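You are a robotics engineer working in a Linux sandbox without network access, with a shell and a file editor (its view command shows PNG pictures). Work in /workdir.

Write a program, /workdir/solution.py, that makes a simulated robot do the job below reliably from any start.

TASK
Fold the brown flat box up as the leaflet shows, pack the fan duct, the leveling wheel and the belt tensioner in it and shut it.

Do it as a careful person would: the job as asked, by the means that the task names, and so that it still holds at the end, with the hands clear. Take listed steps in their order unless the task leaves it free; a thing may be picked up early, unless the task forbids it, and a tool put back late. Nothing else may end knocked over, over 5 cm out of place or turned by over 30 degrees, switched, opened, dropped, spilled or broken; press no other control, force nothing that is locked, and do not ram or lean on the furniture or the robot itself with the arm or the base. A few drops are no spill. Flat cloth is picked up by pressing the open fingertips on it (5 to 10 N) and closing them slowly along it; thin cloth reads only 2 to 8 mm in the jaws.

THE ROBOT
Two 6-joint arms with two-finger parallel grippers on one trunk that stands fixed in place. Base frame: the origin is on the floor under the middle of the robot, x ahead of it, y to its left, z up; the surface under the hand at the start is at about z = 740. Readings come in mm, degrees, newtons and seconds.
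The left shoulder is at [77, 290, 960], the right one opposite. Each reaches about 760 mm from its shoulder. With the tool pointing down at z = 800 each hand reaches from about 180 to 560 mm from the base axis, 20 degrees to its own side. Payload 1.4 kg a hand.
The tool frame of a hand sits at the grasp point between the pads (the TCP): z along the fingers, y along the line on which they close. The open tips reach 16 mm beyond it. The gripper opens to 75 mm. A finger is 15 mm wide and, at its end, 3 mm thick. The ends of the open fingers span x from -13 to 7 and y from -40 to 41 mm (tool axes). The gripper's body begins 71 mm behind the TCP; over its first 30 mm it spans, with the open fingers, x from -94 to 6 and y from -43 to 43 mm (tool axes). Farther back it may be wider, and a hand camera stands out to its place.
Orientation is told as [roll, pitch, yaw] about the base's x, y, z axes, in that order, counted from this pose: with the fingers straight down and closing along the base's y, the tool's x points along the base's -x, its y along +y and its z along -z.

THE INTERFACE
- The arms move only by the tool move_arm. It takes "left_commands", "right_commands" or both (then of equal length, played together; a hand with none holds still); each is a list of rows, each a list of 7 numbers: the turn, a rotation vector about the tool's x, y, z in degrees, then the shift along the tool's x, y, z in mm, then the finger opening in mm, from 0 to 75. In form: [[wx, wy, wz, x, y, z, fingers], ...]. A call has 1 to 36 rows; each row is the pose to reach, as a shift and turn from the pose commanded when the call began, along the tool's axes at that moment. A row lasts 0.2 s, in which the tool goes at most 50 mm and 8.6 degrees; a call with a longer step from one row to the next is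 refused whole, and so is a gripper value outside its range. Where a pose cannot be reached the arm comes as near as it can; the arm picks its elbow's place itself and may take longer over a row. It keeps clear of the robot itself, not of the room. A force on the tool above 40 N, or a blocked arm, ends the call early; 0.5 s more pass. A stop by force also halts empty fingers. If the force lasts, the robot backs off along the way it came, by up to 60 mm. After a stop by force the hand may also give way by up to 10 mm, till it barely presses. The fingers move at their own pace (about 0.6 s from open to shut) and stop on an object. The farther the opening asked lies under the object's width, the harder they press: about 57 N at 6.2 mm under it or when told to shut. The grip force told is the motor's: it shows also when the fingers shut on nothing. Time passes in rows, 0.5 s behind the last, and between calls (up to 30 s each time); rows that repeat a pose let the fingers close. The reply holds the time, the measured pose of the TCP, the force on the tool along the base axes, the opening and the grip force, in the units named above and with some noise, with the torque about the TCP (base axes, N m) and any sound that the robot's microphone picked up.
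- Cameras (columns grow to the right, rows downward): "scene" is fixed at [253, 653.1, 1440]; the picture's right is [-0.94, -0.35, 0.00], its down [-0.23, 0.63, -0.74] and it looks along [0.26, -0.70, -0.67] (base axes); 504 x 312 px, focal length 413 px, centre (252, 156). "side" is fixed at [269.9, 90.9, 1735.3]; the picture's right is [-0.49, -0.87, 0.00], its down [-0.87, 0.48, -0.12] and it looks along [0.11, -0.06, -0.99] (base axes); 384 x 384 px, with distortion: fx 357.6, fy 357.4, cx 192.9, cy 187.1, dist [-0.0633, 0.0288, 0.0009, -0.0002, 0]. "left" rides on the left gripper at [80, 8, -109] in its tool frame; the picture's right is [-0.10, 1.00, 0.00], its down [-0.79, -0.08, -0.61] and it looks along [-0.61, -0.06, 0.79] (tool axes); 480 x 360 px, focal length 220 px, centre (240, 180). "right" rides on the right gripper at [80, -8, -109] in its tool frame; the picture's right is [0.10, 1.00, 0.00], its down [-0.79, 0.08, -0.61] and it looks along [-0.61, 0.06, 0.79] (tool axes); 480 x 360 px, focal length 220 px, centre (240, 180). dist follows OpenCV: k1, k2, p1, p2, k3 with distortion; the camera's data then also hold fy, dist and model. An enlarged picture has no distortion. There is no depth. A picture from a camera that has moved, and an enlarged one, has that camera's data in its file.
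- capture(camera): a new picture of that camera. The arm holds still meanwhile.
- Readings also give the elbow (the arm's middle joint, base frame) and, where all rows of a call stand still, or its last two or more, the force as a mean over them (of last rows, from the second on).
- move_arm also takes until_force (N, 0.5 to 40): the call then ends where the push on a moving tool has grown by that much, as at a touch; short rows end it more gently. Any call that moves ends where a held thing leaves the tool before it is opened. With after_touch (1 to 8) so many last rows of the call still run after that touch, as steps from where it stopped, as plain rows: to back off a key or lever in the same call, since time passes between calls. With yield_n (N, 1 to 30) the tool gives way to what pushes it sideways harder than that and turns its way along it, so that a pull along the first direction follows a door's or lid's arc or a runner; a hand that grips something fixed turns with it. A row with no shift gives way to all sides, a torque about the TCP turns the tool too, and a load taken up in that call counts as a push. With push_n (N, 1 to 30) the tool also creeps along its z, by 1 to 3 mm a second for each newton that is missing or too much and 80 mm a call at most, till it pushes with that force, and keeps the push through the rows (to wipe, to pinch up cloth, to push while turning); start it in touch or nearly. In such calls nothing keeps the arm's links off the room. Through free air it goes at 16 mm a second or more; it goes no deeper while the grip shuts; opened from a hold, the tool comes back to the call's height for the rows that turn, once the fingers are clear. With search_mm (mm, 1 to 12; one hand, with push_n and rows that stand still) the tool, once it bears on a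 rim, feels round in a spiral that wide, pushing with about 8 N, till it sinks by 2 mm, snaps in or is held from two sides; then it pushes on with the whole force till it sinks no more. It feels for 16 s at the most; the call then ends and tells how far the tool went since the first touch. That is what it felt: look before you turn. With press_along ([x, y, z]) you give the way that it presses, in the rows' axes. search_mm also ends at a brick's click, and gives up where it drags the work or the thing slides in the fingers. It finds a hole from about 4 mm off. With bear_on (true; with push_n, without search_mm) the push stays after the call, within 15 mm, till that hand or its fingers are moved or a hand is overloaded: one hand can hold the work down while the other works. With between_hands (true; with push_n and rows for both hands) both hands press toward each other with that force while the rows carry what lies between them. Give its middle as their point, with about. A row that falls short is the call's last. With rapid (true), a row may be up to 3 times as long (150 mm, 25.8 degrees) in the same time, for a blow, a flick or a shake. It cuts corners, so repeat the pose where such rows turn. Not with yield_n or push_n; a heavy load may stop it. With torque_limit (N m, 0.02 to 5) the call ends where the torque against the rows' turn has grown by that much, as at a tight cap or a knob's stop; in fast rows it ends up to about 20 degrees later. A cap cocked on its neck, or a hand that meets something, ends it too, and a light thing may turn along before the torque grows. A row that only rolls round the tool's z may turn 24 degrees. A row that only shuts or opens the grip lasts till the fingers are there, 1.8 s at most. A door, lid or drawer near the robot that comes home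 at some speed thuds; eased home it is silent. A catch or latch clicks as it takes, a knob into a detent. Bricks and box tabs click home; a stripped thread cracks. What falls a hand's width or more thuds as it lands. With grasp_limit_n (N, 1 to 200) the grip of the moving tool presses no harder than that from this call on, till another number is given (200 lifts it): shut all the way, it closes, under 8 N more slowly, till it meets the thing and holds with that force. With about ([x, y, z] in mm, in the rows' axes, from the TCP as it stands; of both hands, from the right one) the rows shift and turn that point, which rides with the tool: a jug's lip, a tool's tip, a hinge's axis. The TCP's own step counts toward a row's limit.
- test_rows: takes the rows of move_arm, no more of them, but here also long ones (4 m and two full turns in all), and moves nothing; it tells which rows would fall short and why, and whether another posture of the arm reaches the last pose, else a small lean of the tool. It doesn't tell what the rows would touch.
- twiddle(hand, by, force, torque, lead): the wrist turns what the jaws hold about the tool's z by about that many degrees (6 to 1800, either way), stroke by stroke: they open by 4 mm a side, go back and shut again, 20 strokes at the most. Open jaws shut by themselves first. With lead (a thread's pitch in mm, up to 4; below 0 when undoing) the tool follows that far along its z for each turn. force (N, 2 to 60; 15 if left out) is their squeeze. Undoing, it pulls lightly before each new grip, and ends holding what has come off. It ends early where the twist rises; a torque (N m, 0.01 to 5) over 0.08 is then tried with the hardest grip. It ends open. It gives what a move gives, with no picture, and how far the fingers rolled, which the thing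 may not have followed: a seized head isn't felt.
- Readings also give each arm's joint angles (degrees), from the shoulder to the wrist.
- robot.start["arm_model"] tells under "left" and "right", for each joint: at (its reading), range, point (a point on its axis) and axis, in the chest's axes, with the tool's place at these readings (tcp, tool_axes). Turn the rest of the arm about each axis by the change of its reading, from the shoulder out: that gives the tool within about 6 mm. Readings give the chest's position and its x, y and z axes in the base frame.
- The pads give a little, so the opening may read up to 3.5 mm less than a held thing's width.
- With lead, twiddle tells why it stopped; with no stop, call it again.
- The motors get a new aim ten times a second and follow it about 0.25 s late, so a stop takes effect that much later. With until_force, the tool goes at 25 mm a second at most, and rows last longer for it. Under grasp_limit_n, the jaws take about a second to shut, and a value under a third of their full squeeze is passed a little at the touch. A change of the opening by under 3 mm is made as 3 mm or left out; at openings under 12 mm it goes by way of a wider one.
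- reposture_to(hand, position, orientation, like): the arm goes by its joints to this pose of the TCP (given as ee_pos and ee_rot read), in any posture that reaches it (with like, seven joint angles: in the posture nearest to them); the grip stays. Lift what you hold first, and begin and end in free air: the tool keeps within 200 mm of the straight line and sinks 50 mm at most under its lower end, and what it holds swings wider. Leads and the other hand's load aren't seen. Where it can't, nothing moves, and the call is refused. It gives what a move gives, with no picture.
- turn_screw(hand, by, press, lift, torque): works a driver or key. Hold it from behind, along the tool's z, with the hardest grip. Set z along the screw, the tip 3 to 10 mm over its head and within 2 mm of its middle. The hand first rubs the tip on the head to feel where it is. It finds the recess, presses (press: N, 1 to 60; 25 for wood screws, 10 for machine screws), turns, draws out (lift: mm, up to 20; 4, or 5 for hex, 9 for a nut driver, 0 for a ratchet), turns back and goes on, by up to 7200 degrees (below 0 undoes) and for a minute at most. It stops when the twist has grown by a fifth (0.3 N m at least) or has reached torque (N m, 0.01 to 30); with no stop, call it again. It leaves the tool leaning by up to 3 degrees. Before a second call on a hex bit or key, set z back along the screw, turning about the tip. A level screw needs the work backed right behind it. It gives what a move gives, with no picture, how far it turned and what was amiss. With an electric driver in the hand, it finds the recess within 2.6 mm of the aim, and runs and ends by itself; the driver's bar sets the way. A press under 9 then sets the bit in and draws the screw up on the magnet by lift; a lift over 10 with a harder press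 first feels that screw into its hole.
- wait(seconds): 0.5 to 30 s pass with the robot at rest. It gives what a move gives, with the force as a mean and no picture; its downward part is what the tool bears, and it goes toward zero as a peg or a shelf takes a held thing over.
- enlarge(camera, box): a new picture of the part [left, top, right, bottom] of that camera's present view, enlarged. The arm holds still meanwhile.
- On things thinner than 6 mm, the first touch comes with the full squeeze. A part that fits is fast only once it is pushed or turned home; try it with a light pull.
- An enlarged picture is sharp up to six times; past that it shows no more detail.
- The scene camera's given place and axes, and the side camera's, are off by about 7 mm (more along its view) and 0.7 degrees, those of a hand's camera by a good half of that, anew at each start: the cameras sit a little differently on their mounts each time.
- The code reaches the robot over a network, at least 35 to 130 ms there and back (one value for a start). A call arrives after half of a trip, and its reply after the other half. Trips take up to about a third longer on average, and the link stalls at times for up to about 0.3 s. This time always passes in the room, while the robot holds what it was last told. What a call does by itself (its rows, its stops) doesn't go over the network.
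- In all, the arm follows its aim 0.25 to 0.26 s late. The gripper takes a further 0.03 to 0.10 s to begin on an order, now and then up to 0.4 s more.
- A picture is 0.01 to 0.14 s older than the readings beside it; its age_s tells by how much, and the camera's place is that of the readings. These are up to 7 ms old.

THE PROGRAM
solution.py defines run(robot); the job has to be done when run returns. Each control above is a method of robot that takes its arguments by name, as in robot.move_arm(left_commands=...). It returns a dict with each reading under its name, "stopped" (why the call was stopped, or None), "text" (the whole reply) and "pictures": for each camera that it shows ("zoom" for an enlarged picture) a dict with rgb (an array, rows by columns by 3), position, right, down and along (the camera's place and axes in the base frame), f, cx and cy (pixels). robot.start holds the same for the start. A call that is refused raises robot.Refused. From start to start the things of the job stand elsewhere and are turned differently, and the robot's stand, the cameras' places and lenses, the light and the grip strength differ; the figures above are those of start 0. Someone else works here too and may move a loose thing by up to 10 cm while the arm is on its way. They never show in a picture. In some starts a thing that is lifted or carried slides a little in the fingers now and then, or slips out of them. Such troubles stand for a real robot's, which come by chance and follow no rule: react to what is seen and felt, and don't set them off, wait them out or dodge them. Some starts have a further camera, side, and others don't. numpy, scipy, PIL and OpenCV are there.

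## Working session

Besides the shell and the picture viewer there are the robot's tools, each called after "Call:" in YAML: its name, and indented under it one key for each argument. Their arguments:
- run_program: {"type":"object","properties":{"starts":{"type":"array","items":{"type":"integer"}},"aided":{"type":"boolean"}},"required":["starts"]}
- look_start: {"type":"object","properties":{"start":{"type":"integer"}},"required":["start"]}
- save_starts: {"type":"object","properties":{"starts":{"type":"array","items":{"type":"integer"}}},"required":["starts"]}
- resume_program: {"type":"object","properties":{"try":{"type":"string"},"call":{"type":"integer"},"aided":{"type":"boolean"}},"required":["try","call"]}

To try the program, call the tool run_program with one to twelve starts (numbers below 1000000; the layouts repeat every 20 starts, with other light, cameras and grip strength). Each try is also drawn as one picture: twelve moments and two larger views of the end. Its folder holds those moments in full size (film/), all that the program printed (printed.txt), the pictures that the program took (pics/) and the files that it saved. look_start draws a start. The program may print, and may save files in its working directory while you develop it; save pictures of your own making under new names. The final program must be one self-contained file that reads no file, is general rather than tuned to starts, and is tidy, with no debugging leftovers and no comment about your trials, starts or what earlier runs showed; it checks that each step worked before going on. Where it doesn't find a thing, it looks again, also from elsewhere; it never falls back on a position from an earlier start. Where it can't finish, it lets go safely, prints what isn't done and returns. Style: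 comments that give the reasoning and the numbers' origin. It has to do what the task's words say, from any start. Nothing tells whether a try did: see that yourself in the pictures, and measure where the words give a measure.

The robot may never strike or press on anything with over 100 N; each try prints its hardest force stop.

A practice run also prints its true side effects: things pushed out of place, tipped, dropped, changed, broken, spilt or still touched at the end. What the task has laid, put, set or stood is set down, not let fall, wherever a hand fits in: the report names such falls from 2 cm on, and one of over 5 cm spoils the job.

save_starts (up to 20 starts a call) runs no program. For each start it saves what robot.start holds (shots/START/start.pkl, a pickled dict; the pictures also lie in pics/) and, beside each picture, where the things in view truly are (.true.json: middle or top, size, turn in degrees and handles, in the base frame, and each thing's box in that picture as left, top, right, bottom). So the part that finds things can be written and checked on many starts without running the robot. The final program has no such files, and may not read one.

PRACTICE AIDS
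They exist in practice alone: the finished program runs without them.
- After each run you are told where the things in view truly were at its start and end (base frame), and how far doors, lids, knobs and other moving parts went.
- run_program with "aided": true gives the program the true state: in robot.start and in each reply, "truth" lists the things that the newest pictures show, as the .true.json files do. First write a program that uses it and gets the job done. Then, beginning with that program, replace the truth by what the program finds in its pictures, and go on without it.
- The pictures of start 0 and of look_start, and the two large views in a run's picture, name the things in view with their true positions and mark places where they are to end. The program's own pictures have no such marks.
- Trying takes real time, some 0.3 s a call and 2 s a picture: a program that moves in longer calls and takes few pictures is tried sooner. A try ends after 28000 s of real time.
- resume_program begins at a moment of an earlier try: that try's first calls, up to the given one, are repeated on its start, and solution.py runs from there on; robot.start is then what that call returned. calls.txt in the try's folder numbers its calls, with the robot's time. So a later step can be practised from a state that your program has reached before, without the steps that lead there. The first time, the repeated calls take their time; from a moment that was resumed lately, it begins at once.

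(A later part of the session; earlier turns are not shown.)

Call:
run_program:
  starts: [0,2,13]
  aided: true

```text
start 0: the program ran to its end; ended at 471 s after 303 calls; force stops 1, the hardest at 40 N; side effects: none; picture: runs/050_start0/film.png
truly, at the start (base frame, mm): brown flat box middle [347.0, 92.0, 741.0], turned -83.0 degrees; fan duct middle [334.0, -163.0, 753.0], turned -74.0 degrees; brown flat box inside top [349.0, 92.0, 743.0], turned -83.0 degrees; leveling wheel middle [412.0, -148.0, 753.0], turned -80.0 degrees; belt tensioner middle [491.0, -134.0, 753.0], turned -88.0 degrees; spares tray middle [412.0, -148.0, 744.0], turned -80.0 degrees; brown flat box left side middle [335.0, 195.0, 741.0], turned to 0.0 degrees (shut 90.0, open 0.0); brown flat box front wall middle [260.0, 82.0, 741.0], turned to -0.0 degrees (shut 90.0, open 0.0); brown flat box left front ear middle [245.0, 184.0, 741.0], turned to -0.0 degrees (shut 90.0, open 0.0); brown flat box wall top middle [235.0, 79.0, 741.0], turned to -0.0 degrees (shut 90.0, open 0.0); brown flat box inner wall middle [211.0, 76.0, 741.0], turned to 0.0 degrees (shut 90.0, open 0.0); brown flat box left back ear middle [422.0, 205.0, 741.0], turned to 0.0 degrees (shut 90.0, open 0.0); brown flat box back wall middle [435.0, 103.0, 741.0], turned to -0.0 degrees (shut 90.0, open 0.0); brown flat box right side middle [360.0, -10.0, 741.0], turned to 0.0 degrees (shut 90.0, open 0.0); brown flat box right front ear middle [270.0, -21.0, 741.0], turned to -0.0 degrees (shut 90.0, open 0.0); brown flat box right back ear middle [447.0, 1.0, 741.0], turned to 0.0 degrees (shut 90.0, open 0.0)
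truly, at the end (base frame, mm): brown flat box middle [356.0, 155.0, 741.0], turned -13.0 degrees; fan duct middle [334.0, -163.0, 753.0], turned -74.0 degrees; brown flat box inside top [357.0, 156.0, 743.0], turned -13.0 degrees; leveling wheel middle [412.0, -148.0, 753.0], turned -80.0 degrees; belt tensioner middle [491.0, -134.0, 753.0], turned -88.0 degrees; spares tray middle [412.0, -148.0, 744.0], turned -80.0 degrees; brown flat box left lid wing middle [304.0, 345.0, 742.0], turned to 1.0 degrees (shut 90.0, open 0.0); brown flat box lid flap middle [411.0, 398.0, 742.0], turned to -0.0 degrees (shut 90.0, open 0.0); brown flat box lid middle [394.0, 322.0, 742.0], turned to 0.0 degrees (shut 90.0, open 0.0); brown flat box left back ear middle [315.0, 231.0, 763.0], turned to 86.2 degrees (shut 90.0, open 0.0); brown flat box back wall middle [376.0, 241.0, 741.0], turned to 0.0 degrees (shut 90.0, open 0.0); brown flat box wall top middle [342.0, 93.0, 785.0], turned to 88.7 degrees (shut 90.0, open 0.0); brown flat box right lid wing middle [485.0, 304.0, 744.0], turned to 7.9 degrees (shut 90.0, open 0.0); brown flat box right front ear middle [396.0, 81.0, 763.0], turned to 89.5 degrees (shut 90.0, open 0.0); brown flat box front wall middle [342.0, 89.0, 763.0], turned to 89.3 degrees (shut 90.0, open 0.0); brown flat box left side middle [277.0, 173.0, 763.0], turned to 89.1 degrees (shut 90.0, open 0.0)
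truly, parts that move: brown flat box left side turns from 90 (shut) to 0 (open) degrees: 0 at the start, 0 to 138.2 on the way, 89.1 at the end; brown flat box front wall turns from 90 (shut) to 0 (open) degrees: -0 at the start, -0 to 94.1 on the way, 89.3 at the end; brown flat box left front ear turns from 90 (shut) to 0 (open) degrees: -0 at the start, -7.9 to 140.1 on the way, 89.5 at the end; brown flat box wall top turns from 90 (shut) to 0 (open) degrees: -0 at the start, -0 to 97.3 on the way, 88.7 at the end; brown flat box inner wall turns from 90 (shut) to 0 (open) degrees: 0 at the start, -1.1 to 108.4 on the way, 90.3 at the end; brown flat box left back ear turns from 90 (shut) to 0 (open) degrees: 0 at the start, -7.9 to 151.7 on the way, 86.2 at the end; brown flat box back wall turns from 90 (shut) to 0 (open) degrees: -0 at the start, -0.2 to 14 on the way, 0 at the end; brown flat box right side turns from 90 (shut) to 0 (open) degrees: 0 at the start, -0.1 to 141.5 on the way, 89.1 at the end
start the left side: stopped in row 5 (right hand): the force on the tool passed its limit at 40 N (the readings are from after the stop); the commanded pose is now the measured one
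start the front wall: not yet
lock the front wall: not yet
lock the front wall: not yet
lock the front wall: not yet
lock the front wall: not yet
lock the front wall: not yet
Not done: could not lock the front wall.

start 2: the program ran to its end; ended at 320 s after 217 calls; force stops 4, the hardest at 40 N; side effects: none; picture: runs/050_start2/film.png
truly, at the start (base frame, mm): brown flat box middle [417.0, 220.0, 741.0], turned -79.0 degrees; fan duct middle [458.0, -70.0, 753.0], turned -61.0 degrees; brown flat box inside top [419.0, 220.0, 743.0], turned -79.0 degrees; leveling wheel middle [532.0, -38.0, 753.0], turned -67.0 degrees; belt tensioner middle [605.0, -7.0, 753.0], turned -75.0 degrees; folded green t-shirt middle [380.0, -528.0, 750.0], turned -1.0 degrees; brown flat box inner wall middle [282.0, 193.0, 741.0], turned to 0.0 degrees (shut 90.0, open 0.0); brown flat box wall top middle [306.0, 198.0, 741.0], turned to -0.0 degrees (shut 90.0, open 0.0); brown flat box front wall middle [331.0, 202.0, 741.0], turned to -0.0 degrees (shut 90.0, open 0.0); brown flat box right front ear middle [349.0, 101.0, 741.0], turned to -0.0 degrees (shut 90.0, open 0.0); brown flat box left front ear middle [308.0, 303.0, 741.0], turned to -0.0 degrees (shut 90.0, open 0.0); brown flat box right side middle [437.0, 118.0, 741.0], turned to 0.0 degrees (shut 90.0, open 0.0); brown flat box left side middle [397.0, 321.0, 741.0], turned to 0.0 degrees (shut 90.0, open 0.0); brown flat box back wall middle [504.0, 237.0, 741.0], turned to -0.0 degrees (shut 90.0, open 0.0); brown flat box right back ear middle [523.0, 136.0, 741.0], turned to 0.0 degrees (shut 90.0, open 0.0); brown flat box left back ear middle [483.0, 338.0, 741.0],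 turned to 0.0 degrees (shut 90.0, open 0.0)
truly, at the end (base frame, mm): brown flat box middle [359.0, 162.0, 741.0], turned -13.0 degrees; fan duct middle [458.0, -70.0, 753.0], turned -61.0 degrees; brown flat box inside top [359.0, 164.0, 743.0], turned -13.0 degrees; leveling wheel middle [532.0, -38.0, 753.0], turned -67.0 degrees; belt tensioner middle [605.0, -7.0, 753.0], turned -75.0 degrees; brown flat box left lid wing middle [307.0, 352.0, 744.0], turned to 1.2 degrees (shut 90.0, open 0.0); brown flat box lid flap middle [415.0, 406.0, 745.0], turned to -0.0 degrees (shut 90.0, open 0.0); brown flat box lid middle [397.0, 329.0, 744.0], turned to -1.1 degrees (shut 90.0, open 0.0); brown flat box left back ear middle [310.0, 240.0, 770.0], turned to 85.6 degrees (shut 90.0, open 0.0); brown flat box inner wall middle [328.0, 28.0, 746.0], turned to 0.2 degrees (shut 90.0, open 0.0); brown flat box wall top middle [334.0, 52.0, 744.0], turned to -0.0 degrees (shut 90.0, open 0.0); brown flat box back wall middle [379.0, 248.0, 742.0], turned to 2.1 degrees (shut 90.0, open 0.0); brown flat box right front ear middle [404.0, 84.0, 770.0], turned to 82.7 degrees (shut 90.0, open 0.0); spares tray middle [532.0, -38.0, 744.0], turned -67.0 degrees; brown flat box front wall middle [339.0, 76.0, 743.0], turned to 3.2 degrees (shut 90.0, open 0.0); brown flat box left side middle [273.0, 182.0, 762.0], turned to 71.1 degrees (shut 90.0, open 0.0)
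truly, parts that move: brown flat box inner wall turns from 90 (shut) to 0 (open) degrees: 0 at the start, -1 to 12.7 on the way, 0.2 at the end; brown flat box wall top turns from 90 (shut) to 0 (open) degrees: -0 at the start, -1.2 to 14.2 on the way, -0 at the end; brown flat box front wall turns from 90 (shut) to 0 (open) degrees: -0 at the start, -0 to 17.2 on the way, 3.2 at the end; brown flat box right front ear turns from 90 (shut) to 0 (open) degrees: -0 at the start, -22.3 to 145.6 on the way, 82.7 at the end; brown flat box left front ear turns from 90 (shut) to 0 (open) degrees: -0 at the start, -6 to 138.7 on the way, 78.6 at the end; brown flat box right side turns from 90 (shut) to 0 (open) degrees: 0 at the start, -0.1 to 144 on the way, 74.1 at the end; brown flat box left side turns from 90 (shut) to 0 (open) degrees: 0 at the start, 0 to 137.3 on the way, 71.1 at the end; brown flat box back wall turns from 90 (shut) to 0 (open) degrees: -0 at the start, -0 to 18.3 on the way, 2.1 at the end
start the left side: stopped in row 5 (left hand): the force on the tool passed its limit at 40 N (the readings are from after the stop); the commanded pose is now the measured one
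start the right side: not yet
start the right side: not yet
start the front wall: stopped in row 5 (right hand): the force on the tool passed its limit at 40 N (the readings are from after the stop); the commanded pose is now the measured one
start the front wall: not yet
start the front wall: stopped in row 5 (right hand): the force on the tool passed its limit at 40 N (the readings are from after the stop); the commanded pose is now the measured one
start the front wall: stopped in row 5 (right hand): the force on the tool passed its limit at 40 N (the readings are from after the stop); the commanded pose is now the measured one
start the front wall: not yet
Not done: could not start the front wall.

start 13: the program ran to its end; ended at 153 s after 133 calls; force stops 3, the hardest at 40 N; side effects: none; picture: runs/050_start13/film.png
truly, at the start (base frame, mm): brown flat box middle [328.0, 144.0, 741.0], turned -58.0 degrees; fan duct middle [364.0, -107.0, 753.0], turned -103.0 degrees; brown flat box inside top [329.0, 145.0, 743.0], turned -58.0 degrees; leveling wheel middle [440.0, -133.0, 753.0], turned -109.0 degrees; belt tensioner middle [515.0, -159.0, 753.0], turned -117.0 degrees; spares tray middle [440.0, -133.0, 744.0], turned -109.0 degrees; brown flat box right front ear middle [306.0, 9.0, 741.0], turned to -0.0 degrees (shut 90.0, open 0.0); brown flat box front wall middle [253.0, 97.0, 741.0], turned to -0.0 degrees (shut 90.0, open 0.0); brown flat box right side middle [383.0, 57.0, 741.0], turned to 0.0 degrees (shut 90.0, open 0.0); brown flat box wall top middle [232.0, 84.0, 741.0], turned to -0.0 degrees (shut 90.0, open 0.0); brown flat box left side middle [273.0, 232.0, 741.0], turned to 0.0 degrees (shut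 90.0, open 0.0); brown flat box back wall middle [403.0, 191.0, 741.0], turned to -0.0 degrees (shut 90.0, open 0.0); brown flat box left front ear middle [197.0, 184.0, 741.0], turned to -0.0 degrees (shut 90.0, open 0.0); brown flat box inner wall middle [211.0, 71.0, 741.0], turned to 0.0 degrees (shut 90.0, open 0.0); brown flat box left back ear middle [347.0, 278.0, 741.0], turned to 0.0 degrees (shut 90.0, open 0.0); brown flat box right back ear middle [457.0, 104.0, 741.0], turned to 0.0 degrees (shut 90.0, open 0.0)
truly, at the end (base frame, mm): brown flat box middle [327.0, 124.0, 741.0], turned -75.0 degrees; fan duct middle [364.0, -107.0, 753.0], turned -103.0 degrees; brown flat box inside top [329.0, 124.0, 743.0], turned -75.0 degrees; leveling wheel middle [440.0, -133.0, 753.0], turned -109.0 degrees; belt tensioner middle [515.0, -159.0, 753.0], turned -117.0 degrees; spares tray middle [440.0, -133.0, 744.0], turned -109.0 degrees; brown flat box right front ear middle [267.0, 1.0, 742.0], turned to 0.0 degrees (shut 90.0, open 0.0); brown flat box right side middle [354.0, 24.0, 742.0], turned to 0.3 degrees (shut 90.0, open 0.0); brown flat box left side middle [301.0, 223.0, 742.0], turned to 0.2 degrees (shut 90.0, open 0.0); brown flat box left back ear middle [385.0, 246.0, 742.0], turned to 0.3 degrees (shut 90.0, open 0.0); brown flat box right back ear middle [438.0, 47.0, 742.0], turned to 0.4 degrees (shut 90.0, open 0.0); brown flat box left front ear middle [213.0, 200.0, 742.0], turned to 0.0 degrees (shut 90.0, open 0.0); brown flat box left lid wing middle [471.0, 258.0, 742.0], turned to 0.0 degrees (shut 90.0, open 0.0); brown flat box front wall middle [242.0, 101.0, 742.0], turned to 0.2 degrees (shut 90.0, open 0.0); brown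 flat box wall top middle [218.0, 94.0, 742.0], turned to 0.0 degrees (shut 90.0, open 0.0); brown flat box inner wall middle [194.0, 88.0, 742.0], turned to -0.0 degrees (shut 90.0, open 0.0)
truly, parts that move: brown flat box right front ear turns from 90 (shut) to 0 (open) degrees: -0 at the start, -0 to -0 on the way, 0 at the end; brown flat box front wall turns from 90 (shut) to 0 (open) degrees: -0 at the start, -0 to 0.4 on the way, 0.2 at the end; brown flat box right side turns from 90 (shut) to 0 (open) degrees: 0 at the start, 0 to 0.3 on the way, 0.3 at the end; brown flat box wall top turns from 90 (shut) to 0 (open) degrees: -0 at the start, -0 to -0 on the way, 0 at the end; brown flat box left side turns from 90 (shut) to 0 (open) degrees: 0 at the start, 0 to 0.2 on the way, 0.2 at the end; brown flat box back wall turns from 90 (shut) to 0 (open) degrees: -0 at the start, -0 to 0.3 on the way, 0 at the end; brown flat box left front ear turns from 90 (shut) to 0 (open) degrees: -0 at the start, -0 to -0 on the way, 0 at the end; brown flat box inner wall turns from 90 (shut) to 0 (open) degrees: 0 at the start, 0 to 0 on the way, -0 at the end
start the left side: the box does not get to its place
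start the left side: stopped in row 5 (left hand): the force on the tool passed its limit at 40 N (the readings are from after the stop); the commanded pose is now the measured one
start the left side: the box does not get to its place
start the left side: stopped in row 5 (left hand): the force on the tool passed its limit at 40 N (the readings are from after the stop); the commanded pose is now the measured one
start the left side: stopped in row 5 (left hand): the force on the tool passed its limit at 40 N (the readings are from after the stop); the commanded pose is now the measured one
Not done: could not start the left side.
```

```bash
cd /workdir && cut -c1-260 runs/050_start0/dev.txt | head -150
```

```text
  1   0 calibrate:576<survey:906  | box(347 92 7 0) duct(334 -163 753 16 0) wheel(412 -148 753 10 0) tensioner(491 -134 753 2 0)
  3   1 travel:844<survey:910  R(-29 -300 194) g75 F(5 3 1) 
  4   2 travel:844<survey:910  L(-41 1 225) g75 F(-3 1 -1) 
  6     LOOK lr  [sc 264 n 307 sh 0.89 su 19] at(350 97 6) err(3 5 -1) 0.2s
  6     PART r fan duct (332 -159 743 15) true(334 -163 753 16) inbox(-44 -253 3) whole 1
  6     PART r leveling wheel (411 -147 744 175) true(412 -148 753 10) inbox(36 -249 4) whole 1
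  6     PART r belt tensioner (493 -132 740 1) true(491 -134 753 2) inbox(119 -242 -0) whole 1
mount {'left': array([4.4, 0.7, 4.1]), 'right': array([ 1.8, -0. , -2.8])} tray 1115
== 0 start the left side (call 6)
  8   5 travel:844<move_box:1000  L(1 0 74) g75 F(-0 1 1) 
  9     LOOK l  [sc 84 n 92 sh 0.93 su 3] at(349 95 6) err(2 3 -1) 0.1s
 10   6 drag:954<move_box:1000  L(-3 3 2) g75 F(-0 2 13) 
 11   8 slide:941<move_box:1000  L(-24 32 1) g75 F(3 -5 13) | box(329 112 3 0)
 12  10 drag:957<move_box:1000  L(-2 2 71) g75 F(-5 2 -1) | box(328 112 3 0)
 13     LOOK l  [sc 86 n 92 sh 0.94 su 1] at(328 116 1) err(0 4 -2) 0.1s
 14  12 travel:844<start_side:1064  L(-1 96 70) g0 F(3 -1 -1) R(-0 -116 76) g50 F(-4 -4 0) 
 16     LOOK lr  [sc 259 n 283 sh 0.92 su 3] at(327 115 2) err(-0 3 -1) 0.2s
 17  14 start_side:1066  L(0 96 6) g0 F(1 -0 1) R(-1 -115 6) g50 F(-0 -0 -0) !!stopped: stopped in row 5 (right hand): the force on the tool passed its limit at 40 N (the readings are from after the stop); the commanded pose is now the me 
PRINT start the left side: stopped in row 5 (right hand): the force on the tool passed its limit at 40 N (the readings are from after the stop); the commanded pose is now the measured one
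 18  16 let_go:856  L(-4 116 54) g20 F(-1 1 -2) | box(328 114 2 0)
 19  17 let_go:856  R(-3 -126 57) g70 F(1 1 -2) 
 20  19 travel:844<find_box:879  R(-9 -285 192) g73 F(3 1 0) 
 21  21 travel:844<find_box:882  L(-41 23 222) g75 F(-1 0 -3) 
 23     LOOK lr  [sc 256 n 300 sh 0.87 su 6] at(329 116 2) err(1 2 -0) LS 1/-0 RS 0/0 0.3s
 24  24 travel:844<start_side:1064  L(1 97 69) g0 F(3 -2 0) R(-0 -118 75) g50 F(-1 -0 1) 
 26     LOOK lr  [sc 258 n 280 sh 0.93 su 1] at(328 116 2) err(-0 2 0) 0.2s
 27  26 start_side:1066  L(-1 101 1) g0 F(-1 0 24) R(1 -118 6) g50 F(-1 0 6) 
 28  29 start_side:1067  L(-1 99 1) g0 F(2 5 24) R(-0 -96 7) g51 F(-2 -13 4) 
 29  33 start_side:1069  R(-1 -31 157) g51 F(-5 -15 4) | box(326 138 2 45) LS 45 RS 12 BW 14 FW 3 LW 6
 30  37 start_side:1070  L(-1 99 1) g0 F(1 6 24) | box(326 139 2 45)
 31  39 start_side:1071  R(0 -118 57) g50 F(5 4 -1) | box(327 117 2 14) LS 14 RS 1 BW 3 LW 3
 32  40 start_side:1072  L(-3 95 67) g0 F(1 1 -1) R(-0 -118 71) g50 F(-0 -0 -0) | box(327 114 2 0) LS 17 FW 1 BW -0
 34     LOOK lr  [sc 246 n 270 sh 0.92 su 4] at(326 115 2) err(-1 1 -0) LS 15/17 RS 0/1 0.4s
== 1 start the right side (call 34)
 35  42 travel:844<start_side:1064  L(-2 117 73) g50 F(0 2 -1) R(-0 -97 67) g0 F(2 1 -0) 
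 37     LOOK rl  [sc 250 n 272 sh 0.93 su 1] at(326 115 2) err(-1 1 0) 0.1s
 38  44 start_side:1066  L(-0 116 5) g50 F(-1 0 6) R(-5 -102 -3) g0 F(-0 -1 25) 
 39  46 start_side:1067  L(1 92 6) g51 F(-0 11 5) R(-4 -100 -1) g0 F(-1 -5 24) 
 40  51 start_side:1069  L(1 5 154) g50 F(-5 8 -0) | box(327 91 3 45) RS 44 LS 56 BW 4 RW 20
 41  54 start_side:1070  R(-4 -100 -1) g0 F(-1 -5 24) 
 42  57 start_side:1071  L(-1 116 58) g50 F(3 1 -2) | box(326 113 2 14) RS 14 LS 31 BW 1 RW 9
 43  59 start_side:1072  L(-2 117 72) g50 F(1 0 -1) R(-1 -98 67) g0 F(4 2 -3) | box(326 115 3 0) RS 17
 45     LOOK lr  [sc 236 n 261 sh 0.92 su 4] at(324 116 3) err(-2 1 -0) LS 30/31 RS 15/17 RW -0/8 0.2s
== 2 fold the left side up (call 45)
 46  62 travel:844<side_up:1087  L(-0 142 68) g0 F(-0 -1 -0) R(0 -16 70) g0 F(-5 -4 1) 
 48     LOOK rl  [sc 186 n 229 sh 0.84 su 2] at(324 117 3) err(-2 2 -0) 0.2s
 49  65 side_up:1090  L(-1 116 4) g0 F(3 1 -2) R(-3 -22 -2) g0 F(-2 -3 25) 
 50  67 steer:823<side_up:1092  L(-0 88 26) g0 F(-0 3 -1) | LS 80
 51  69 steer:823<side_up:1093  L(-0 75 26) g0 F(3 4 1) | LS 107
 52  70 steer:823<side_up:1093  L(-1 65 20) g0 F(1 4 8) | LS 135
 53  70 steer:823<side_up:1093  L(-1 64 19) g0 F(1 6 11) | LS 137 LBE -5 LFE -5
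 54  75 side_up:1095  L(-1 64 18) g0 F(1 6 8) R(-3 -22 -3) g0 F(-3 -5 25) | LBE -8 LFE -8
 55  77 side_up:1096  L(-2 117 65) g0 F(1 -0 -0) R(-5 -25 -4) g0 F(-0 -0 25) | LS 80 LFE -1 LBE -1
 56  79 side_up:1098  R(-1 -16 67) g0 F(1 -2 -2) 
 58     LOOK lr  [sc 203 n 237 sh 0.85 su 1] at(324 117 3) err(-1 2 -0) LS 79/80 LFE -4/-1 LBE 0/-1 0.5s
== 3 fold the right side up (call 58)
 59  82 travel:844<side_up:1087  L(-0 15 68) g0 F(-2 1 -0) R(1 -141 67) g0 F(1 1 1) 
 61     LOOK lr  [sc 194 n 218 sh 0.89 su 1] at(325 116 3) err(-1 1 -0) 0.2s
 62  84 side_up:1090  L(-2 18 0) g0 F(2 4 25) R(-1 -123 5) g0 F(-1 -4 2) 
 63  87 steer:823<side_up:1092  R(-0 -87 36) g0 F(-3 -5 2) | RS 87
 64  88 steer:823<side_up:1093  R(0 -61 26) g0 F(2 -1 4) | RS 135
 65  90 steer:823<side_up:1093  R(0 -60 23) g0 F(2 -3 8) | RS 139 RBE -8 RFE -8
 66  90 steer:823<side_up:1093  R(1 -59 21) g0 F(-2 -5 9) | RS 141 RBE -13 RFE -13
 67  94 side_up:1095  L(-2 19 0) g0 F(2 4 25) R(1 -59 21) g0 F(-2 -6 9) 
 68  96 side_up:1096  L(-4 20 -0) g0 F(1 1 24) R(-0 -116 66) g0 F(-1 -0 -3) | RS 82 RBE -1 RFE -1
 69  98 side_up:1098  L(-4 16 65) g0 F(0 -0 -2) 
 71     LOOK lr  [sc 212 n 222 sh 0.91 su 0] at(325 115 3) err(-1 1 -0) RS 81/82 RFE -1/-1 RBE -0/-1 0.5s
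== 4 fold the right back ear in (call 71)
 72 101 travel:844<move_box:998  R(-11 -287 191) g75 F(-3 -2 -2) 
 74 103 travel:844<move_box:1002  L(1 97 78) g40 F(1 -0 2) 
 75     LOOK l  [sc 179 n 165 sh 0.94 su 1] at(325 116 3) err(-1 1 -0) 0.1s
 76 106 take:963<move_box:1002  L(-0 87 24) g2 F(-1 0 -0) | box(325 117 3 0)
 77 110 slide:941<move_box:1002  L(-47 64 25) g2 F(2 1 1) | box(361 156 77 0)
 78 112 release:968<move_box:1003  L(1 101 85) g30 F(1 -0 -2) 
 79     LOOK l  [sc 191 n 178 sh 0.96 su 1] at(359 157 77) err(1 2 0) 0.1s
 80 115 travel:844<ear_in:1127  L(86 -99 75) g0 F(-1 2 0) R(-48 13 71) g0 F(-1 1 1) 
 82     LOOK rl  [sc 302 n 326 sh 0.90 su 4] at(359 158 78) err(2 3 1) RW 0/8 0.2s
 83 118 ear_in:1129  L(87 -99 18) g0 F(-0 2 -0) R(-55 15 -1) g0 F(-5 2 16) 
 84 120 steer:823<ear_in:1131  L(84 -58 20) g0 F(2 -8 -3) | box(361 157 78 0) RBE 61 RS 88
 85 121 steer:823<ear_in:1131  L(53 -54 23) g0 F(3 -3 -2) | RBE 118 RS 79
 86 122 steer:823<ear_in:1131  L(40 -69 22) g0 F(1 -4 -2) | RBE 151 RS 74
 87 126 ear_in:1132  L(40 -69 22) g0 F(1 -0 -1) R(-54 16 -1) g0 F(-2 1 16) 
 88 128 ear_in:1133  L(50 -50 71) g0 F(-1 -1 -1) R(-50 16 66) g0 F(1 -1 -1) | RBE 86
 90     LOOK lr  [sc 249 n 259 sh 0.93 su 2] at(359 159 78) err(2 3 -0) RS 76/74 RBE 86/86 0.5s
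== 5 fold the left back ear in (call 90)
 91 131 travel:844<ear_in:1127  L(88 101 74) g0 F(-1 -2 1) R(-50 15 66) g0 F(0 0 -0) 
 93     LOOK rl  [sc 321 n 316 sh 0.95 su 2] at(359 160 78) err(2 3 -0) 0.2s
 94 133 ear_in:1129  L(89 99 16) g0 F(-1 1 1) R(-54 15 -1) g0 F(-1 1 15) 
 95 135 steer:823<ear_in:1131  L(86 64 24) g0 F(-0 3 1) | LBE 52 LS 86
 96 136 steer:823<ear_in:1131  L(52 56 24) g0 F(2 -3 -2) | LBE 118 LS 76
 97 137 steer:823<ear_in:1131  L(39 71 20) g0 F(2 -2 0) | LBE 152 LS 72
 98 141 ear_in:1132  L(39 71 20) g0 F(1 -2 -1) R(-54 16 -1) g0 F(-2 1 15) 
 99 143 ear_in:1133  L(52 56 71) g0 F(-0 -1 -0) R(-50 15 66) g0 F(-0 -1 -1) | LBE 87
101     LOOK lr  [sc 252 n 251 sh 0.94 su 2] at(358 159 78) err(2 4 -0) LS 73/72 LBE 85/87 0.3s
== 6 fold the right front ear in (call 101)
102 147 travel:844<ear_in:1127  L(27 26 69) g0 F(-1 3 1) R(-107 -101 75) g0 F(-8 7 -0) 
104     LOOK lr  [sc 263 n 302 sh 0.85 su 2] at(358 159 78) err(1 3 -0) 0.1s
105 150 ear_in:1129  L(29 26 1) g0 F(0 0 16) R(-107 -102 17) g0 F(0 0 1) 
106 152 steer:823<ear_in:1131  R(-81 -54 22) g0 F(-0 -1 -1) | RFE 61 RS 79
107 154 steer:823<ear_in:1131  R(-45 -44 27) g0 F(-4 2 -1) | RFE 121
108 155 steer:823<ear_in:1131  R(-29 -54 28) g0 F(-7 5 1) | RFE 144 RS 74
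109 159 ear_in:1132  L(29 26 1) g0 F(0 0 16) R(-29 -54 28) g0 F(-1 -0 2) 
110 161 ear_in:1133  L(26 27 67) g0 F(1 0 -2) R(-44 -35 69) g0 F(0 -0 -1) | RFE 82
112     LOOK lr  [sc 239 n 245 sh 0.89 su 1] at(358 159 78) err(1 4 -0) RS 74/73 RFE 83/82 0.4s
== 7 fold the left front ear in (call 112)
113 165 travel:844<ear_in:1127  L(26 27 67) g0 F(0 0 -0) R(-110 100 74) g0 F(1 -1 1) 
115     LOOK lr  [sc 235 n 273 sh 0.82 su 2] at(357 159 78) err(1 4 -0) 0.2s
116 167 ear_in:1129  L(28 27 1) g0 F(1 -0 15) R(-109 101 16) g0 F(0 0 -0) 
117 170 steer:823<ear_in:1131  R(-83 57 25) g0 F(-4 2 -1) | LFE 62 LS 78
118 172 steer:823<ear_in:1131  R(-41 45 32) g0 F(-3 1 2) | LFE 127 LS 74
119 173 steer:823<ear_in:1131  R(-32 51 21) g0 F(-4 1 2) | LFE 140 LS 72
120 176 ear_in:1132  L(28 27 1) g0 F(1 -0 14) R(-32 51 21) g0 F(-2 -0 0) 
121 178 ear_in:1133  L(25 28 67) g0 F(1 -4 -2) R(-44 36 71) g0 F(1 -0 1) | box(360 157 78 0) LFE 80
123     LOOK lr  [sc 179 n 188 sh 0.89 su 1] at(358 158 78) err(1 3 -0) LS 72/71 LFE 83/80 0.4s
== 8 start the front wall (call 123)
124 184 travel:844<start_front:1148  L(25 28 67) g0 F(1 -0 -1) R(-145 -1 77) g50 F(-2 2 0) 
126     LOOK lr  [sc 246 n 250 sh 0.88 su 1] at(358 158 78) err(1 2 -0) 0.2s
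127 187 start_front:1150  L(28 27 0) g0 F(2 -3 23) R(-147 -0 5) g50 F(-1 1 6) 
128 189 start_front:1151  L(27 26 0) g0 F(5 -2 24) R(-129 -1 7) g50 F(-12 0 3) 
129 192 start_front:1154  R(-116 -1 50) g50 F(-4 -3 2) | IW 14 WT 18 FW 14
130 195 start_front:1156  L(27 26 0) g0 F(6 -2 23) R(-116 -1 50) g50 F(-8 -1 3) 
131 198 start_front:1157  L(25 28 67) g0 F(1 -3 -2) R(-147 1 71) g50 F(1 1 -4) | IW -1 WT 4 FW -0
133     LOOK lr  [sc 266 n 260 sh 0.90 su 1] at(357 158 78) err(1 3 -0) FW 0/-0 WT 1/4 IW 2/-1 0.3s
PRINT start the front wall: not yet
134 199 travel:844<start_front:1148  L(24 28 66) g0 F(-0 0 -1) R(-147 -0 72) g50 F(1 -1 -1) 
136     LOOK lr  [sc 253 n 247 sh 0.88 su 0] at(358 158 78) err(0 3 -0) 0.2s
137 202 start_front:1150  L(30 26 -0) g0 F(0 -1 23) R(-148 0 6) g50 F(-1 0 7) 
138 204 start_front:1151  L(27 27 0) g0 F(6 -3 23) R(-129 -1 7) g50 F(-14 5 5) 
139 207 start_front:1154  R(-107 -1 55) g50 F(-7 2 2) | IW 14 WT 34 FW 13
140 210 start_front:1156  L(27 27 0) g0 F(5 -1 23) R(-103 -2 55) g50 F(-3 -3 3) | WT 43 FW 10
141 213 start_front:1157  L(24 28 67) g0 F(0 1 -3) R(-147 0 71) g50 F(-0 1 -2) | IW 1 WT 18 FW -0
143     LOOK lr  [sc 270 n 258 sh 0.91 su 1] at(357 158 78) err(0 3 -0) FW 1/-0 WT 16/18 IW 2/1 0.6s
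== 9 lock the front wall (call 143)
144 214 travel:844<lock_front:1218  L(25 27 67) g0 F(1 -0 -1) R(-173 -1 68) g0 F(3 -3 -2) 
146     LOOK lr  [sc 297 n 303 sh 0.85 su 2] at(357 158 78) err(1 3 -0) 0.2s
147 217 front_over:1183<lock_front:1218  L(27 27 0) g0 F(4 -1 22) R(-155 -0 5) g0 F(-3 1 2) 
148 219 steer:823<lock_front:1218  R(-137 -1 38) g0 F(-4 -1 -2) | IW 8 WT 36 FW 10
149 221 steer:823<lock_front:1218  R(-94 -1 75) g0 F(-4 2 1) | FW 52
150 222 steer:823<lock_front:1218  R(-61 -1 80) g0 F(-3 1 1) | WT 34 FW 76 RFE 85 LFE 84
151 224 steer:823<lock_front:1218  R(-41 -1 71) g10 F(-1 1 3) | WT 36 FW 94 RFE 104 LFE 105
152 227 steer:823<lock_front:1218  R(-56 -2 54) g46 F(0 1 5) | IW 12 WT 46 LS 76 RFE 108 LFE 108
153 228 steer:823<lock_front:1218  R(-68 -1 29) g59 F(0 0 6) | WT 93 FW 83 IW 15 LFE 94 RFE 94 LS 91 RS 91
154 230 steer:823<lock_front:1218  R(-58 0 34) g36 F(-2 1 8) | IW 18 RFE 92 LFE 91
155 232 front_over:1191<lock_front:1218  R(-56 3 5) g30 F(-1 1 3) | IW 53 FW 88 WT 97 RFE 90
156 234 front_over:1191<lock_front:1218  R(-55 3 4) g30 F(-3 1 2) 
157 235 front_over:1191<lock_front:1218  R(-65 4 5) g8 F(4 -2 -2) | IW 108 WT 72 LS 88 RS 88
158 237 front_over:1194<lock_front:1218  R(-65 4 4) g9 F(-4 0 4) 
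159 239 front_over:1194<lock_front:1218  R(-65 3 3) g9 F(3 -2 7) 
160 241 front_over:1194<lock_front:1218  R(-66 3 1) g9 F(2 0 10) | box(360 156 78 0) IW 103 WT 77
161 242 front_over:1194<lock_front:1218  R(-66 3 1) g9 F(3 -1 13) | box(359 156 78 0)
```

```bash
cd /workdir && cut -c1-230 runs/050_start0/dev.txt | sed -n 151,215p; echo; cut -c1-230 runs/050_start13/dev.txt | head -50
```

```text
162 244 front_over:1195<lock_front:1218  R(-66 5 7) g20 F(-2 1 -1) | IW 101
163 246 front_over:1196<lock_front:1218  L(24 27 66) g0 F(-0 -1 -1) R(-65 0 80) g30 F(0 0 -0) 
165     LOOK lr  [sc 296 n 321 sh 0.91 su 19] at(357 158 78) err(1 2 -0) FW 86/90 WT 57/78 IW 33/101 LS 89/88 LFE 84/90 RS 83/88 RFE 84/90 0.5s
166 250 travel:844<lock_front:1220  R(-328 -41 193) g75 F(2 -2 1) 
167 253 travel:844<lock_front:1220  L(-63 2 97) g75 F(-0 -1 2) 
168     LOOK l  [sc 97 n 109 sh 0.96 su 4] at(356 157 78) err(1 3 -0) WT 57/78 IW 32/101 LFE 84/90 RFE 83/90 0.1s
169 255 seat_tabs:1207<lock_front:1220  L(-64 1 51) g75 F(1 -1 3) 
170 256 seat_tabs:1209<lock_front:1220  L(-64 2 49) g75 F(-0 -1 12) !!heard: click, click | WT 81 IW 98
171 258 seat_tabs:1209<lock_front:1220  L(-63 3 47) g75 F(-2 -1 19) | WT 86 IW 93 FW 91
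172 259 seat_tabs:1209<lock_front:1220  L(-63 6 44) g75 F(-2 -1 29) | WT 89 IW 90
173 261 seat_tabs:1210<lock_front:1220  L(-63 1 105) g75 F(-0 -1 -0) | box(359 157 78 0)
174     LOOK l  [sc 90 n 104 sh 0.95 su 8] at(357 161 78) err(4 3 -0) FW 79/89 WT 61/89 IW 31/90 LS 91/89 LFE 84/90 RS 84/89 RFE 82/90 0.1s
PRINT lock the front wall: not yet
175 264 travel:844<lock_front:1218  L(25 25 69) g0 F(-0 0 1) R(-172 -3 71) g0 F(-1 -0 2) 
177     LOOK lr  [sc 379 n 413 sh 0.88 su 6] at(356 160 78) err(2 3 -0) WT 59/89 IW 31/90 LFE 83/90 RFE 81/90 0.2s
178 267 front_over:1183<lock_front:1218  L(28 25 2) g0 F(3 -2 24) R(-150 -1 8) g0 F(-1 1 -0) 
179 268 steer:823<lock_front:1218  R(-142 0 23) g0 F(0 0 -2) 
180 270 steer:823<lock_front:1218  R(-111 -1 67) g0 F(-2 1 1) 
181 272 steer:823<lock_front:1218  R(-68 -1 79) g0 F(-1 0 -2) 
182 274 steer:823<lock_front:1218  R(-39 0 66) g10 F(-2 0 1) 
183 277 steer:823<lock_front:1218  R(-82 3 33) g45 F(-5 4 0) 
184 278 steer:823<lock_front:1218  R(-86 2 25) g58 F(-3 1 1) 
185 280 steer:823<lock_front:1218  R(-59 -1 25) g36 F(-2 1 0) 
186 282 front_over:1191<lock_front:1218  R(-66 -0 4) g30 F(-2 1 4) 
187 284 front_over:1191<lock_front:1218  R(-65 0 5) g30 F(-2 0 5) | box(359 156 78 0)
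188 285 front_over:1191<lock_front:1218  R(-68 -1 6) g8 F(3 -2 -1) | box(359 157 78 0)
189 287 front_over:1194<lock_front:1218  R(-68 -1 5) g9 F(0 0 2) | box(359 156 78 0)
190 289 front_over:1194<lock_front:1218  R(-69 -1 4) g9 F(-2 2 8) 
191 290 front_over:1194<lock_front:1218  R(-69 -1 3) g9 F(1 -1 11) 
192 292 front_over:1194<lock_front:1218  R(-69 -2 2) g9 F(-2 1 13) 
193 294 front_over:1195<lock_front:1218  R(-64 -3 8) g20 F(5 -3 -1) 
194 296 front_over:1196<lock_front:1218  L(24 28 66) g0 F(0 -1 -2) R(-65 -1 80) g30 F(1 -1 -0) 
196     LOOK lr  [sc 286 n 311 sh 0.90 su 12] at(355 158 78) err(1 4 -0) FW 86/89 WT 57/88 IW 31/92 LS 90/89 LFE 84/90 RS 87/89 RFE 83/90 0.7s
197 300 travel:844<lock_front:1220  R(-329 -45 194) g75 F(2 -1 1) 
198 303 travel:844<lock_front:1220  L(-62 2 98) g75 F(1 -1 1) 
199     LOOK l  [sc 94 n 104 sh 0.97 su 1] at(355 158 78) err(1 4 -0) WT 57/88 IW 30/92 LFE 84/90 RFE 83/90 0.1s
200 305 seat_tabs:1207<lock_front:1220  L(-63 1 49) g75 F(0 2 1) 
201 306 seat_tabs:1209<lock_front:1220  L(-64 2 48) g75 F(-0 1 12) 
202 308 seat_tabs:1209<lock_front:1220  L(-64 3 46) g74 F(-2 -3 18) 
203 309 seat_tabs:1209<lock_front:1220  L(-64 6 43) g74 F(-2 -3 29) 
204 311 seat_tabs:1210<lock_front:1220  L(-63 1 106) g75 F(-0 -2 -1) | box(359 157 78 0)
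205     LOOK l  [sc 112 n 130 sh 0.94 su 10] at(356 165 78) err(7 4 -0) FW 69/89 WT 49/89 IW 32/90 LS 90/89 LFE 83/90 RS 86/89 RFE 83/90 0.1s
PRINT lock the front wall: not yet
206 314 travel:844<lock_front:1218  L(26 26 69) g0 F(-1 1 1) R(-172 -2 70) g0 F(-1 -1 2) 
208     LOOK lr  [sc 297 n 351 sh 0.84 su 13] at(356 161 78) err(3 4 -0) FW 80/89 WT 41/89 IW 33/90 LFE 82/90 RFE 83/90 0.2s
209 317 front_over:1183<lock_front:1218  L(28 27 4) g0 F(4 -3 24) R(-150 -2 9) g0 F(-1 1 0) 
210 318 steer:823<lock_front:1218  R(-142 0 23) g0 F(-2 3 1) 
211 320 steer:823<lock_front:1218  R(-111 -0 66) g0 F(-4 2 -2) 
212 322 steer:823<lock_front:1218  R(-59 -2 83) g0 F(-7 3 0) 
213 324 steer:823<lock_front:1218  R(-43 1 64) g10 F(2 -2 1) 
214 327 steer:823<lock_front:1218  R(-83 5 33) g45 F(-0 -0 2) 
215 328 steer:823<lock_front:1218  R(-87 3 24) g58 F(-2 1 0) 
216 330 steer:823<lock_front:1218  R(-60 -1 24) g36 F(-2 2 -0) 
217 332 front_over:1191<lock_front:1218  R(-66 -0 5) g30 F(-1 0 4) | box(358 157 78 0)
218 334 front_over:1191<lock_front:1218  R(-65 0 6) g30 F(-4 2 3) 
219 335 front_over:1191<lock_front:1218  R(-68 -1 7) g8 F(3 -2 -1) 
220 337 front_over:1194<lock_front:1218  R(-68 -1 6) g9 F(1 -2 3) 
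221 339 front_over:1194<lock_front:1218  R(-69 -1 5) g9 F(-3 1 8) | box(358 156 78 0)
222 341 front_over:1194<lock_front:1218  R(-69 -1 4) g9 F(2 -1 11) 
223 342 front_over:1194<lock_front:1218  R(-69 -1 4) g9 F(-1 -0 13) 
224 344 front_over:1195<lock_front:1218  R(-66 -2 6) g20 F(2 -1 0) 
225 346 front_over:1196<lock_front:1218  L(25 27 67) g0 F(2 -0 -2) R(-65 -1 79) g30 F(-1 0 -0) 
227     LOOK lr  [sc 265 n 257 sh 0.97 su 2] at(354 156 78) err(-0 4 -0) FW 88/89 WT 81/88 IW 95/92 LS 90/89 LFE 89/90 RS 89/89 RFE 92/90 0.6s
228 350 travel:844<lock_front:1220  R(-327 -44 193) g75 F(2 -3 1) 
229 353 travel:844<lock_front:1220  L(-63 0 98) g75 F(-1 -0 -1) 

  1   0 calibrate:576<survey:906  | box(328 144 32 0) duct(364 -107 753 -13 0) wheel(440 -133 753 -19 0) tensioner(515 -159 753 -27 0)
  3   2 travel:844<survey:908  R(292 -253 192) g75 F(2 2 1) 
  5   5 travel:844<survey:910  R(-30 -300 194) g75 F(-3 -2 -1) 
  6   6 travel:844<survey:910  L(-40 1 221) g75 F(-0 0 0) 
  8     LOOK lr  [sc -265 n 46 sh 0.13 su 8] [sc 290 n 325 sh 0.91 su 2] at(325 146 33) err(-2 3 1) 4.9s
  8     PART r fan duct (366 -105 740 -12) true(364 -107 753 -13) inbox(-101 -233 0) whole 1
  8     PART r leveling wheel (442 -132 743 3) true(440 -133 753 -19) inbox(-52 -296 3) whole 1
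  8     PART r belt tensioner (520 -156 742 154) true(515 -159 753 -27) inbox(1 -359 2) whole 1
mount {'left': array([-3. , -0.6, -7.6]), 'right': array([-1. , -2.4, -0. ])} tray 923
== 0 start the left side (call 8)
 10  13 travel:844<move_box:1000  L(-1 0 73) g75 F(3 -4 -2) 
 11     LOOK l  [sc 93 n 99 sh 0.94 su 0] at(326 146 33) err(-1 2 1) 0.1s
 12  15 drag:954<move_box:1000  L(-1 4 3) g75 F(-0 2 14) 
 13  18 slide:941<move_box:1000  L(-20 -17 5) g75 F(2 -0 11) | box(332 122 22 0)
 14  20 drag:957<move_box:1000  L(-4 2 71) g75 F(0 -0 -1) 
 15     LOOK l  [sc -84 n 11 sh 0.10 su 0] [sc 99 n 119 sh 0.86 su 1] at(331 123 22) err(-1 1 0) 0.6s
 17  22 travel:844<move_box:1000  L(-2 0 72) g75 F(-0 -1 -0) 
 18     LOOK l  [sc 92 n 99 sh 0.93 su 1] at(332 123 22) err(0 1 0) 0.1s
 19  24 drag:954<move_box:1000  L(-2 2 3) g75 F(0 -1 13) 
 20  26 slide:941<move_box:1000  L(-14 8 3) g75 F(-3 -1 13) 
 21  28 drag:957<move_box:1000  L(-2 -1 70) g75 F(1 1 -2) 
 22     LOOK l  [sc -84 n 10 sh 0.10 su 0] [sc 102 n 120 sh 0.87 su 0] at(331 123 22) err(-1 1 -0) 0.4s
 24  30 travel:844<move_box:1000  L(-1 -1 73) g75 F(-1 0 0) 
 25     LOOK l  [sc 89 n 97 sh 0.92 su 1] at(331 123 22) err(-0 1 0) 0.1s
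 26  32 drag:954<move_box:1000  L(-1 3 3) g75 F(-1 2 14) 
 27  33 slide:941<move_box:1000  L(-12 8 3) g75 F(-1 -2 13) | box(332 123 22 0)
 28  35 drag:957<move_box:1000  L(-2 0 73) g75 F(0 0 -2) | box(332 123 21 0)
 29     LOOK l  [sc -84 n 11 sh 0.10 su 0] [sc 114 n 126 sh 0.91 su 1] at(332 123 21) err(0 0 0) 0.7s
 31  37 travel:844<move_box:1000  L(-2 -1 74) g75 F(-1 0 0) 
 32     LOOK l  [sc 89 n 98 sh 0.92 su 0] at(332 124 22) err(0 0 1) 0.1s
 33  39 drag:954<move_box:1000  L(-1 3 3) g75 F(1 -2 12) 
 34  41 slide:941<move_box:1000  L(-12 8 3) g75 F(-1 -1 12) | box(331 123 20 0)
 35  43 drag:957<move_box:1000  L(-0 0 70) g75 F(-0 0 -4) 
 36     LOOK l  [sc -85 n 10 sh 0.10 su 0] [sc 108 n 121 sh 0.90 su 0] at(330 124 20) err(-0 1 0) 0.4s
PRINT start the left side: the box does not get to its place
 37  45 let_go:856  L(-10 7 123) g75 F(-1 0 -1) 
 38  46 let_go:856  R(-101 -277 247) g75 F(-3 -1 -2) 
 39  48 travel:844<find_box:879  R(-101 -277 194) g75 F(4 -0 1) 
 40  50 travel:844<find_box:882  L(-36 23 221) g75 F(-1 1 -2) 
 42     LOOK lr  [sc 283 n 322 sh 0.89 su 0] at(331 124 20) err(1 1 0) 0.1s
 44  53 travel:844<move_box:1000  L(-1 -0 72) g75 F(-2 1 2) 
 45     LOOK l  [sc 88 n 97 sh 0.92 su 0] at(331 124 21) err(1 1 1) 0.1s
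 46  55 drag:954<move_box:1000  L(-2 2 4) g75 F(0 -0 -0) !!stopped: stopped in row 5 (left hand): the force on the tool passed its limit at 40 N (the readings are from after the stop); the commanded pose is now the mea 
PRINT start the left side: stopped in row 5 (left hand): the force on the tool passed its limit at 40 N (the readings are from after the stop); the commanded pose is now the measured one
 47  56 let_go:856  L(-3 2 57) g75 F(-1 0 -1) 
 48  58 let_go:856  R(-105 -276 246) g75 F(-4 -0 -3) 
 49  60 travel:844<find_box:879  R(-104 -277 193) g75 F(2 2 -0) 
 50  62 travel:844<find_box:882  L(-34 23 221) g75 F(-2 2 -3) 
 52     LOOK lr  [sc 287 n 324 sh 0.90 su 0] at(332 124 20) err(1 1 0) 0.2s
 54  65 travel:844<move_box:1000  L(2 -1 71) g75 F(4 -4 -0) 
```

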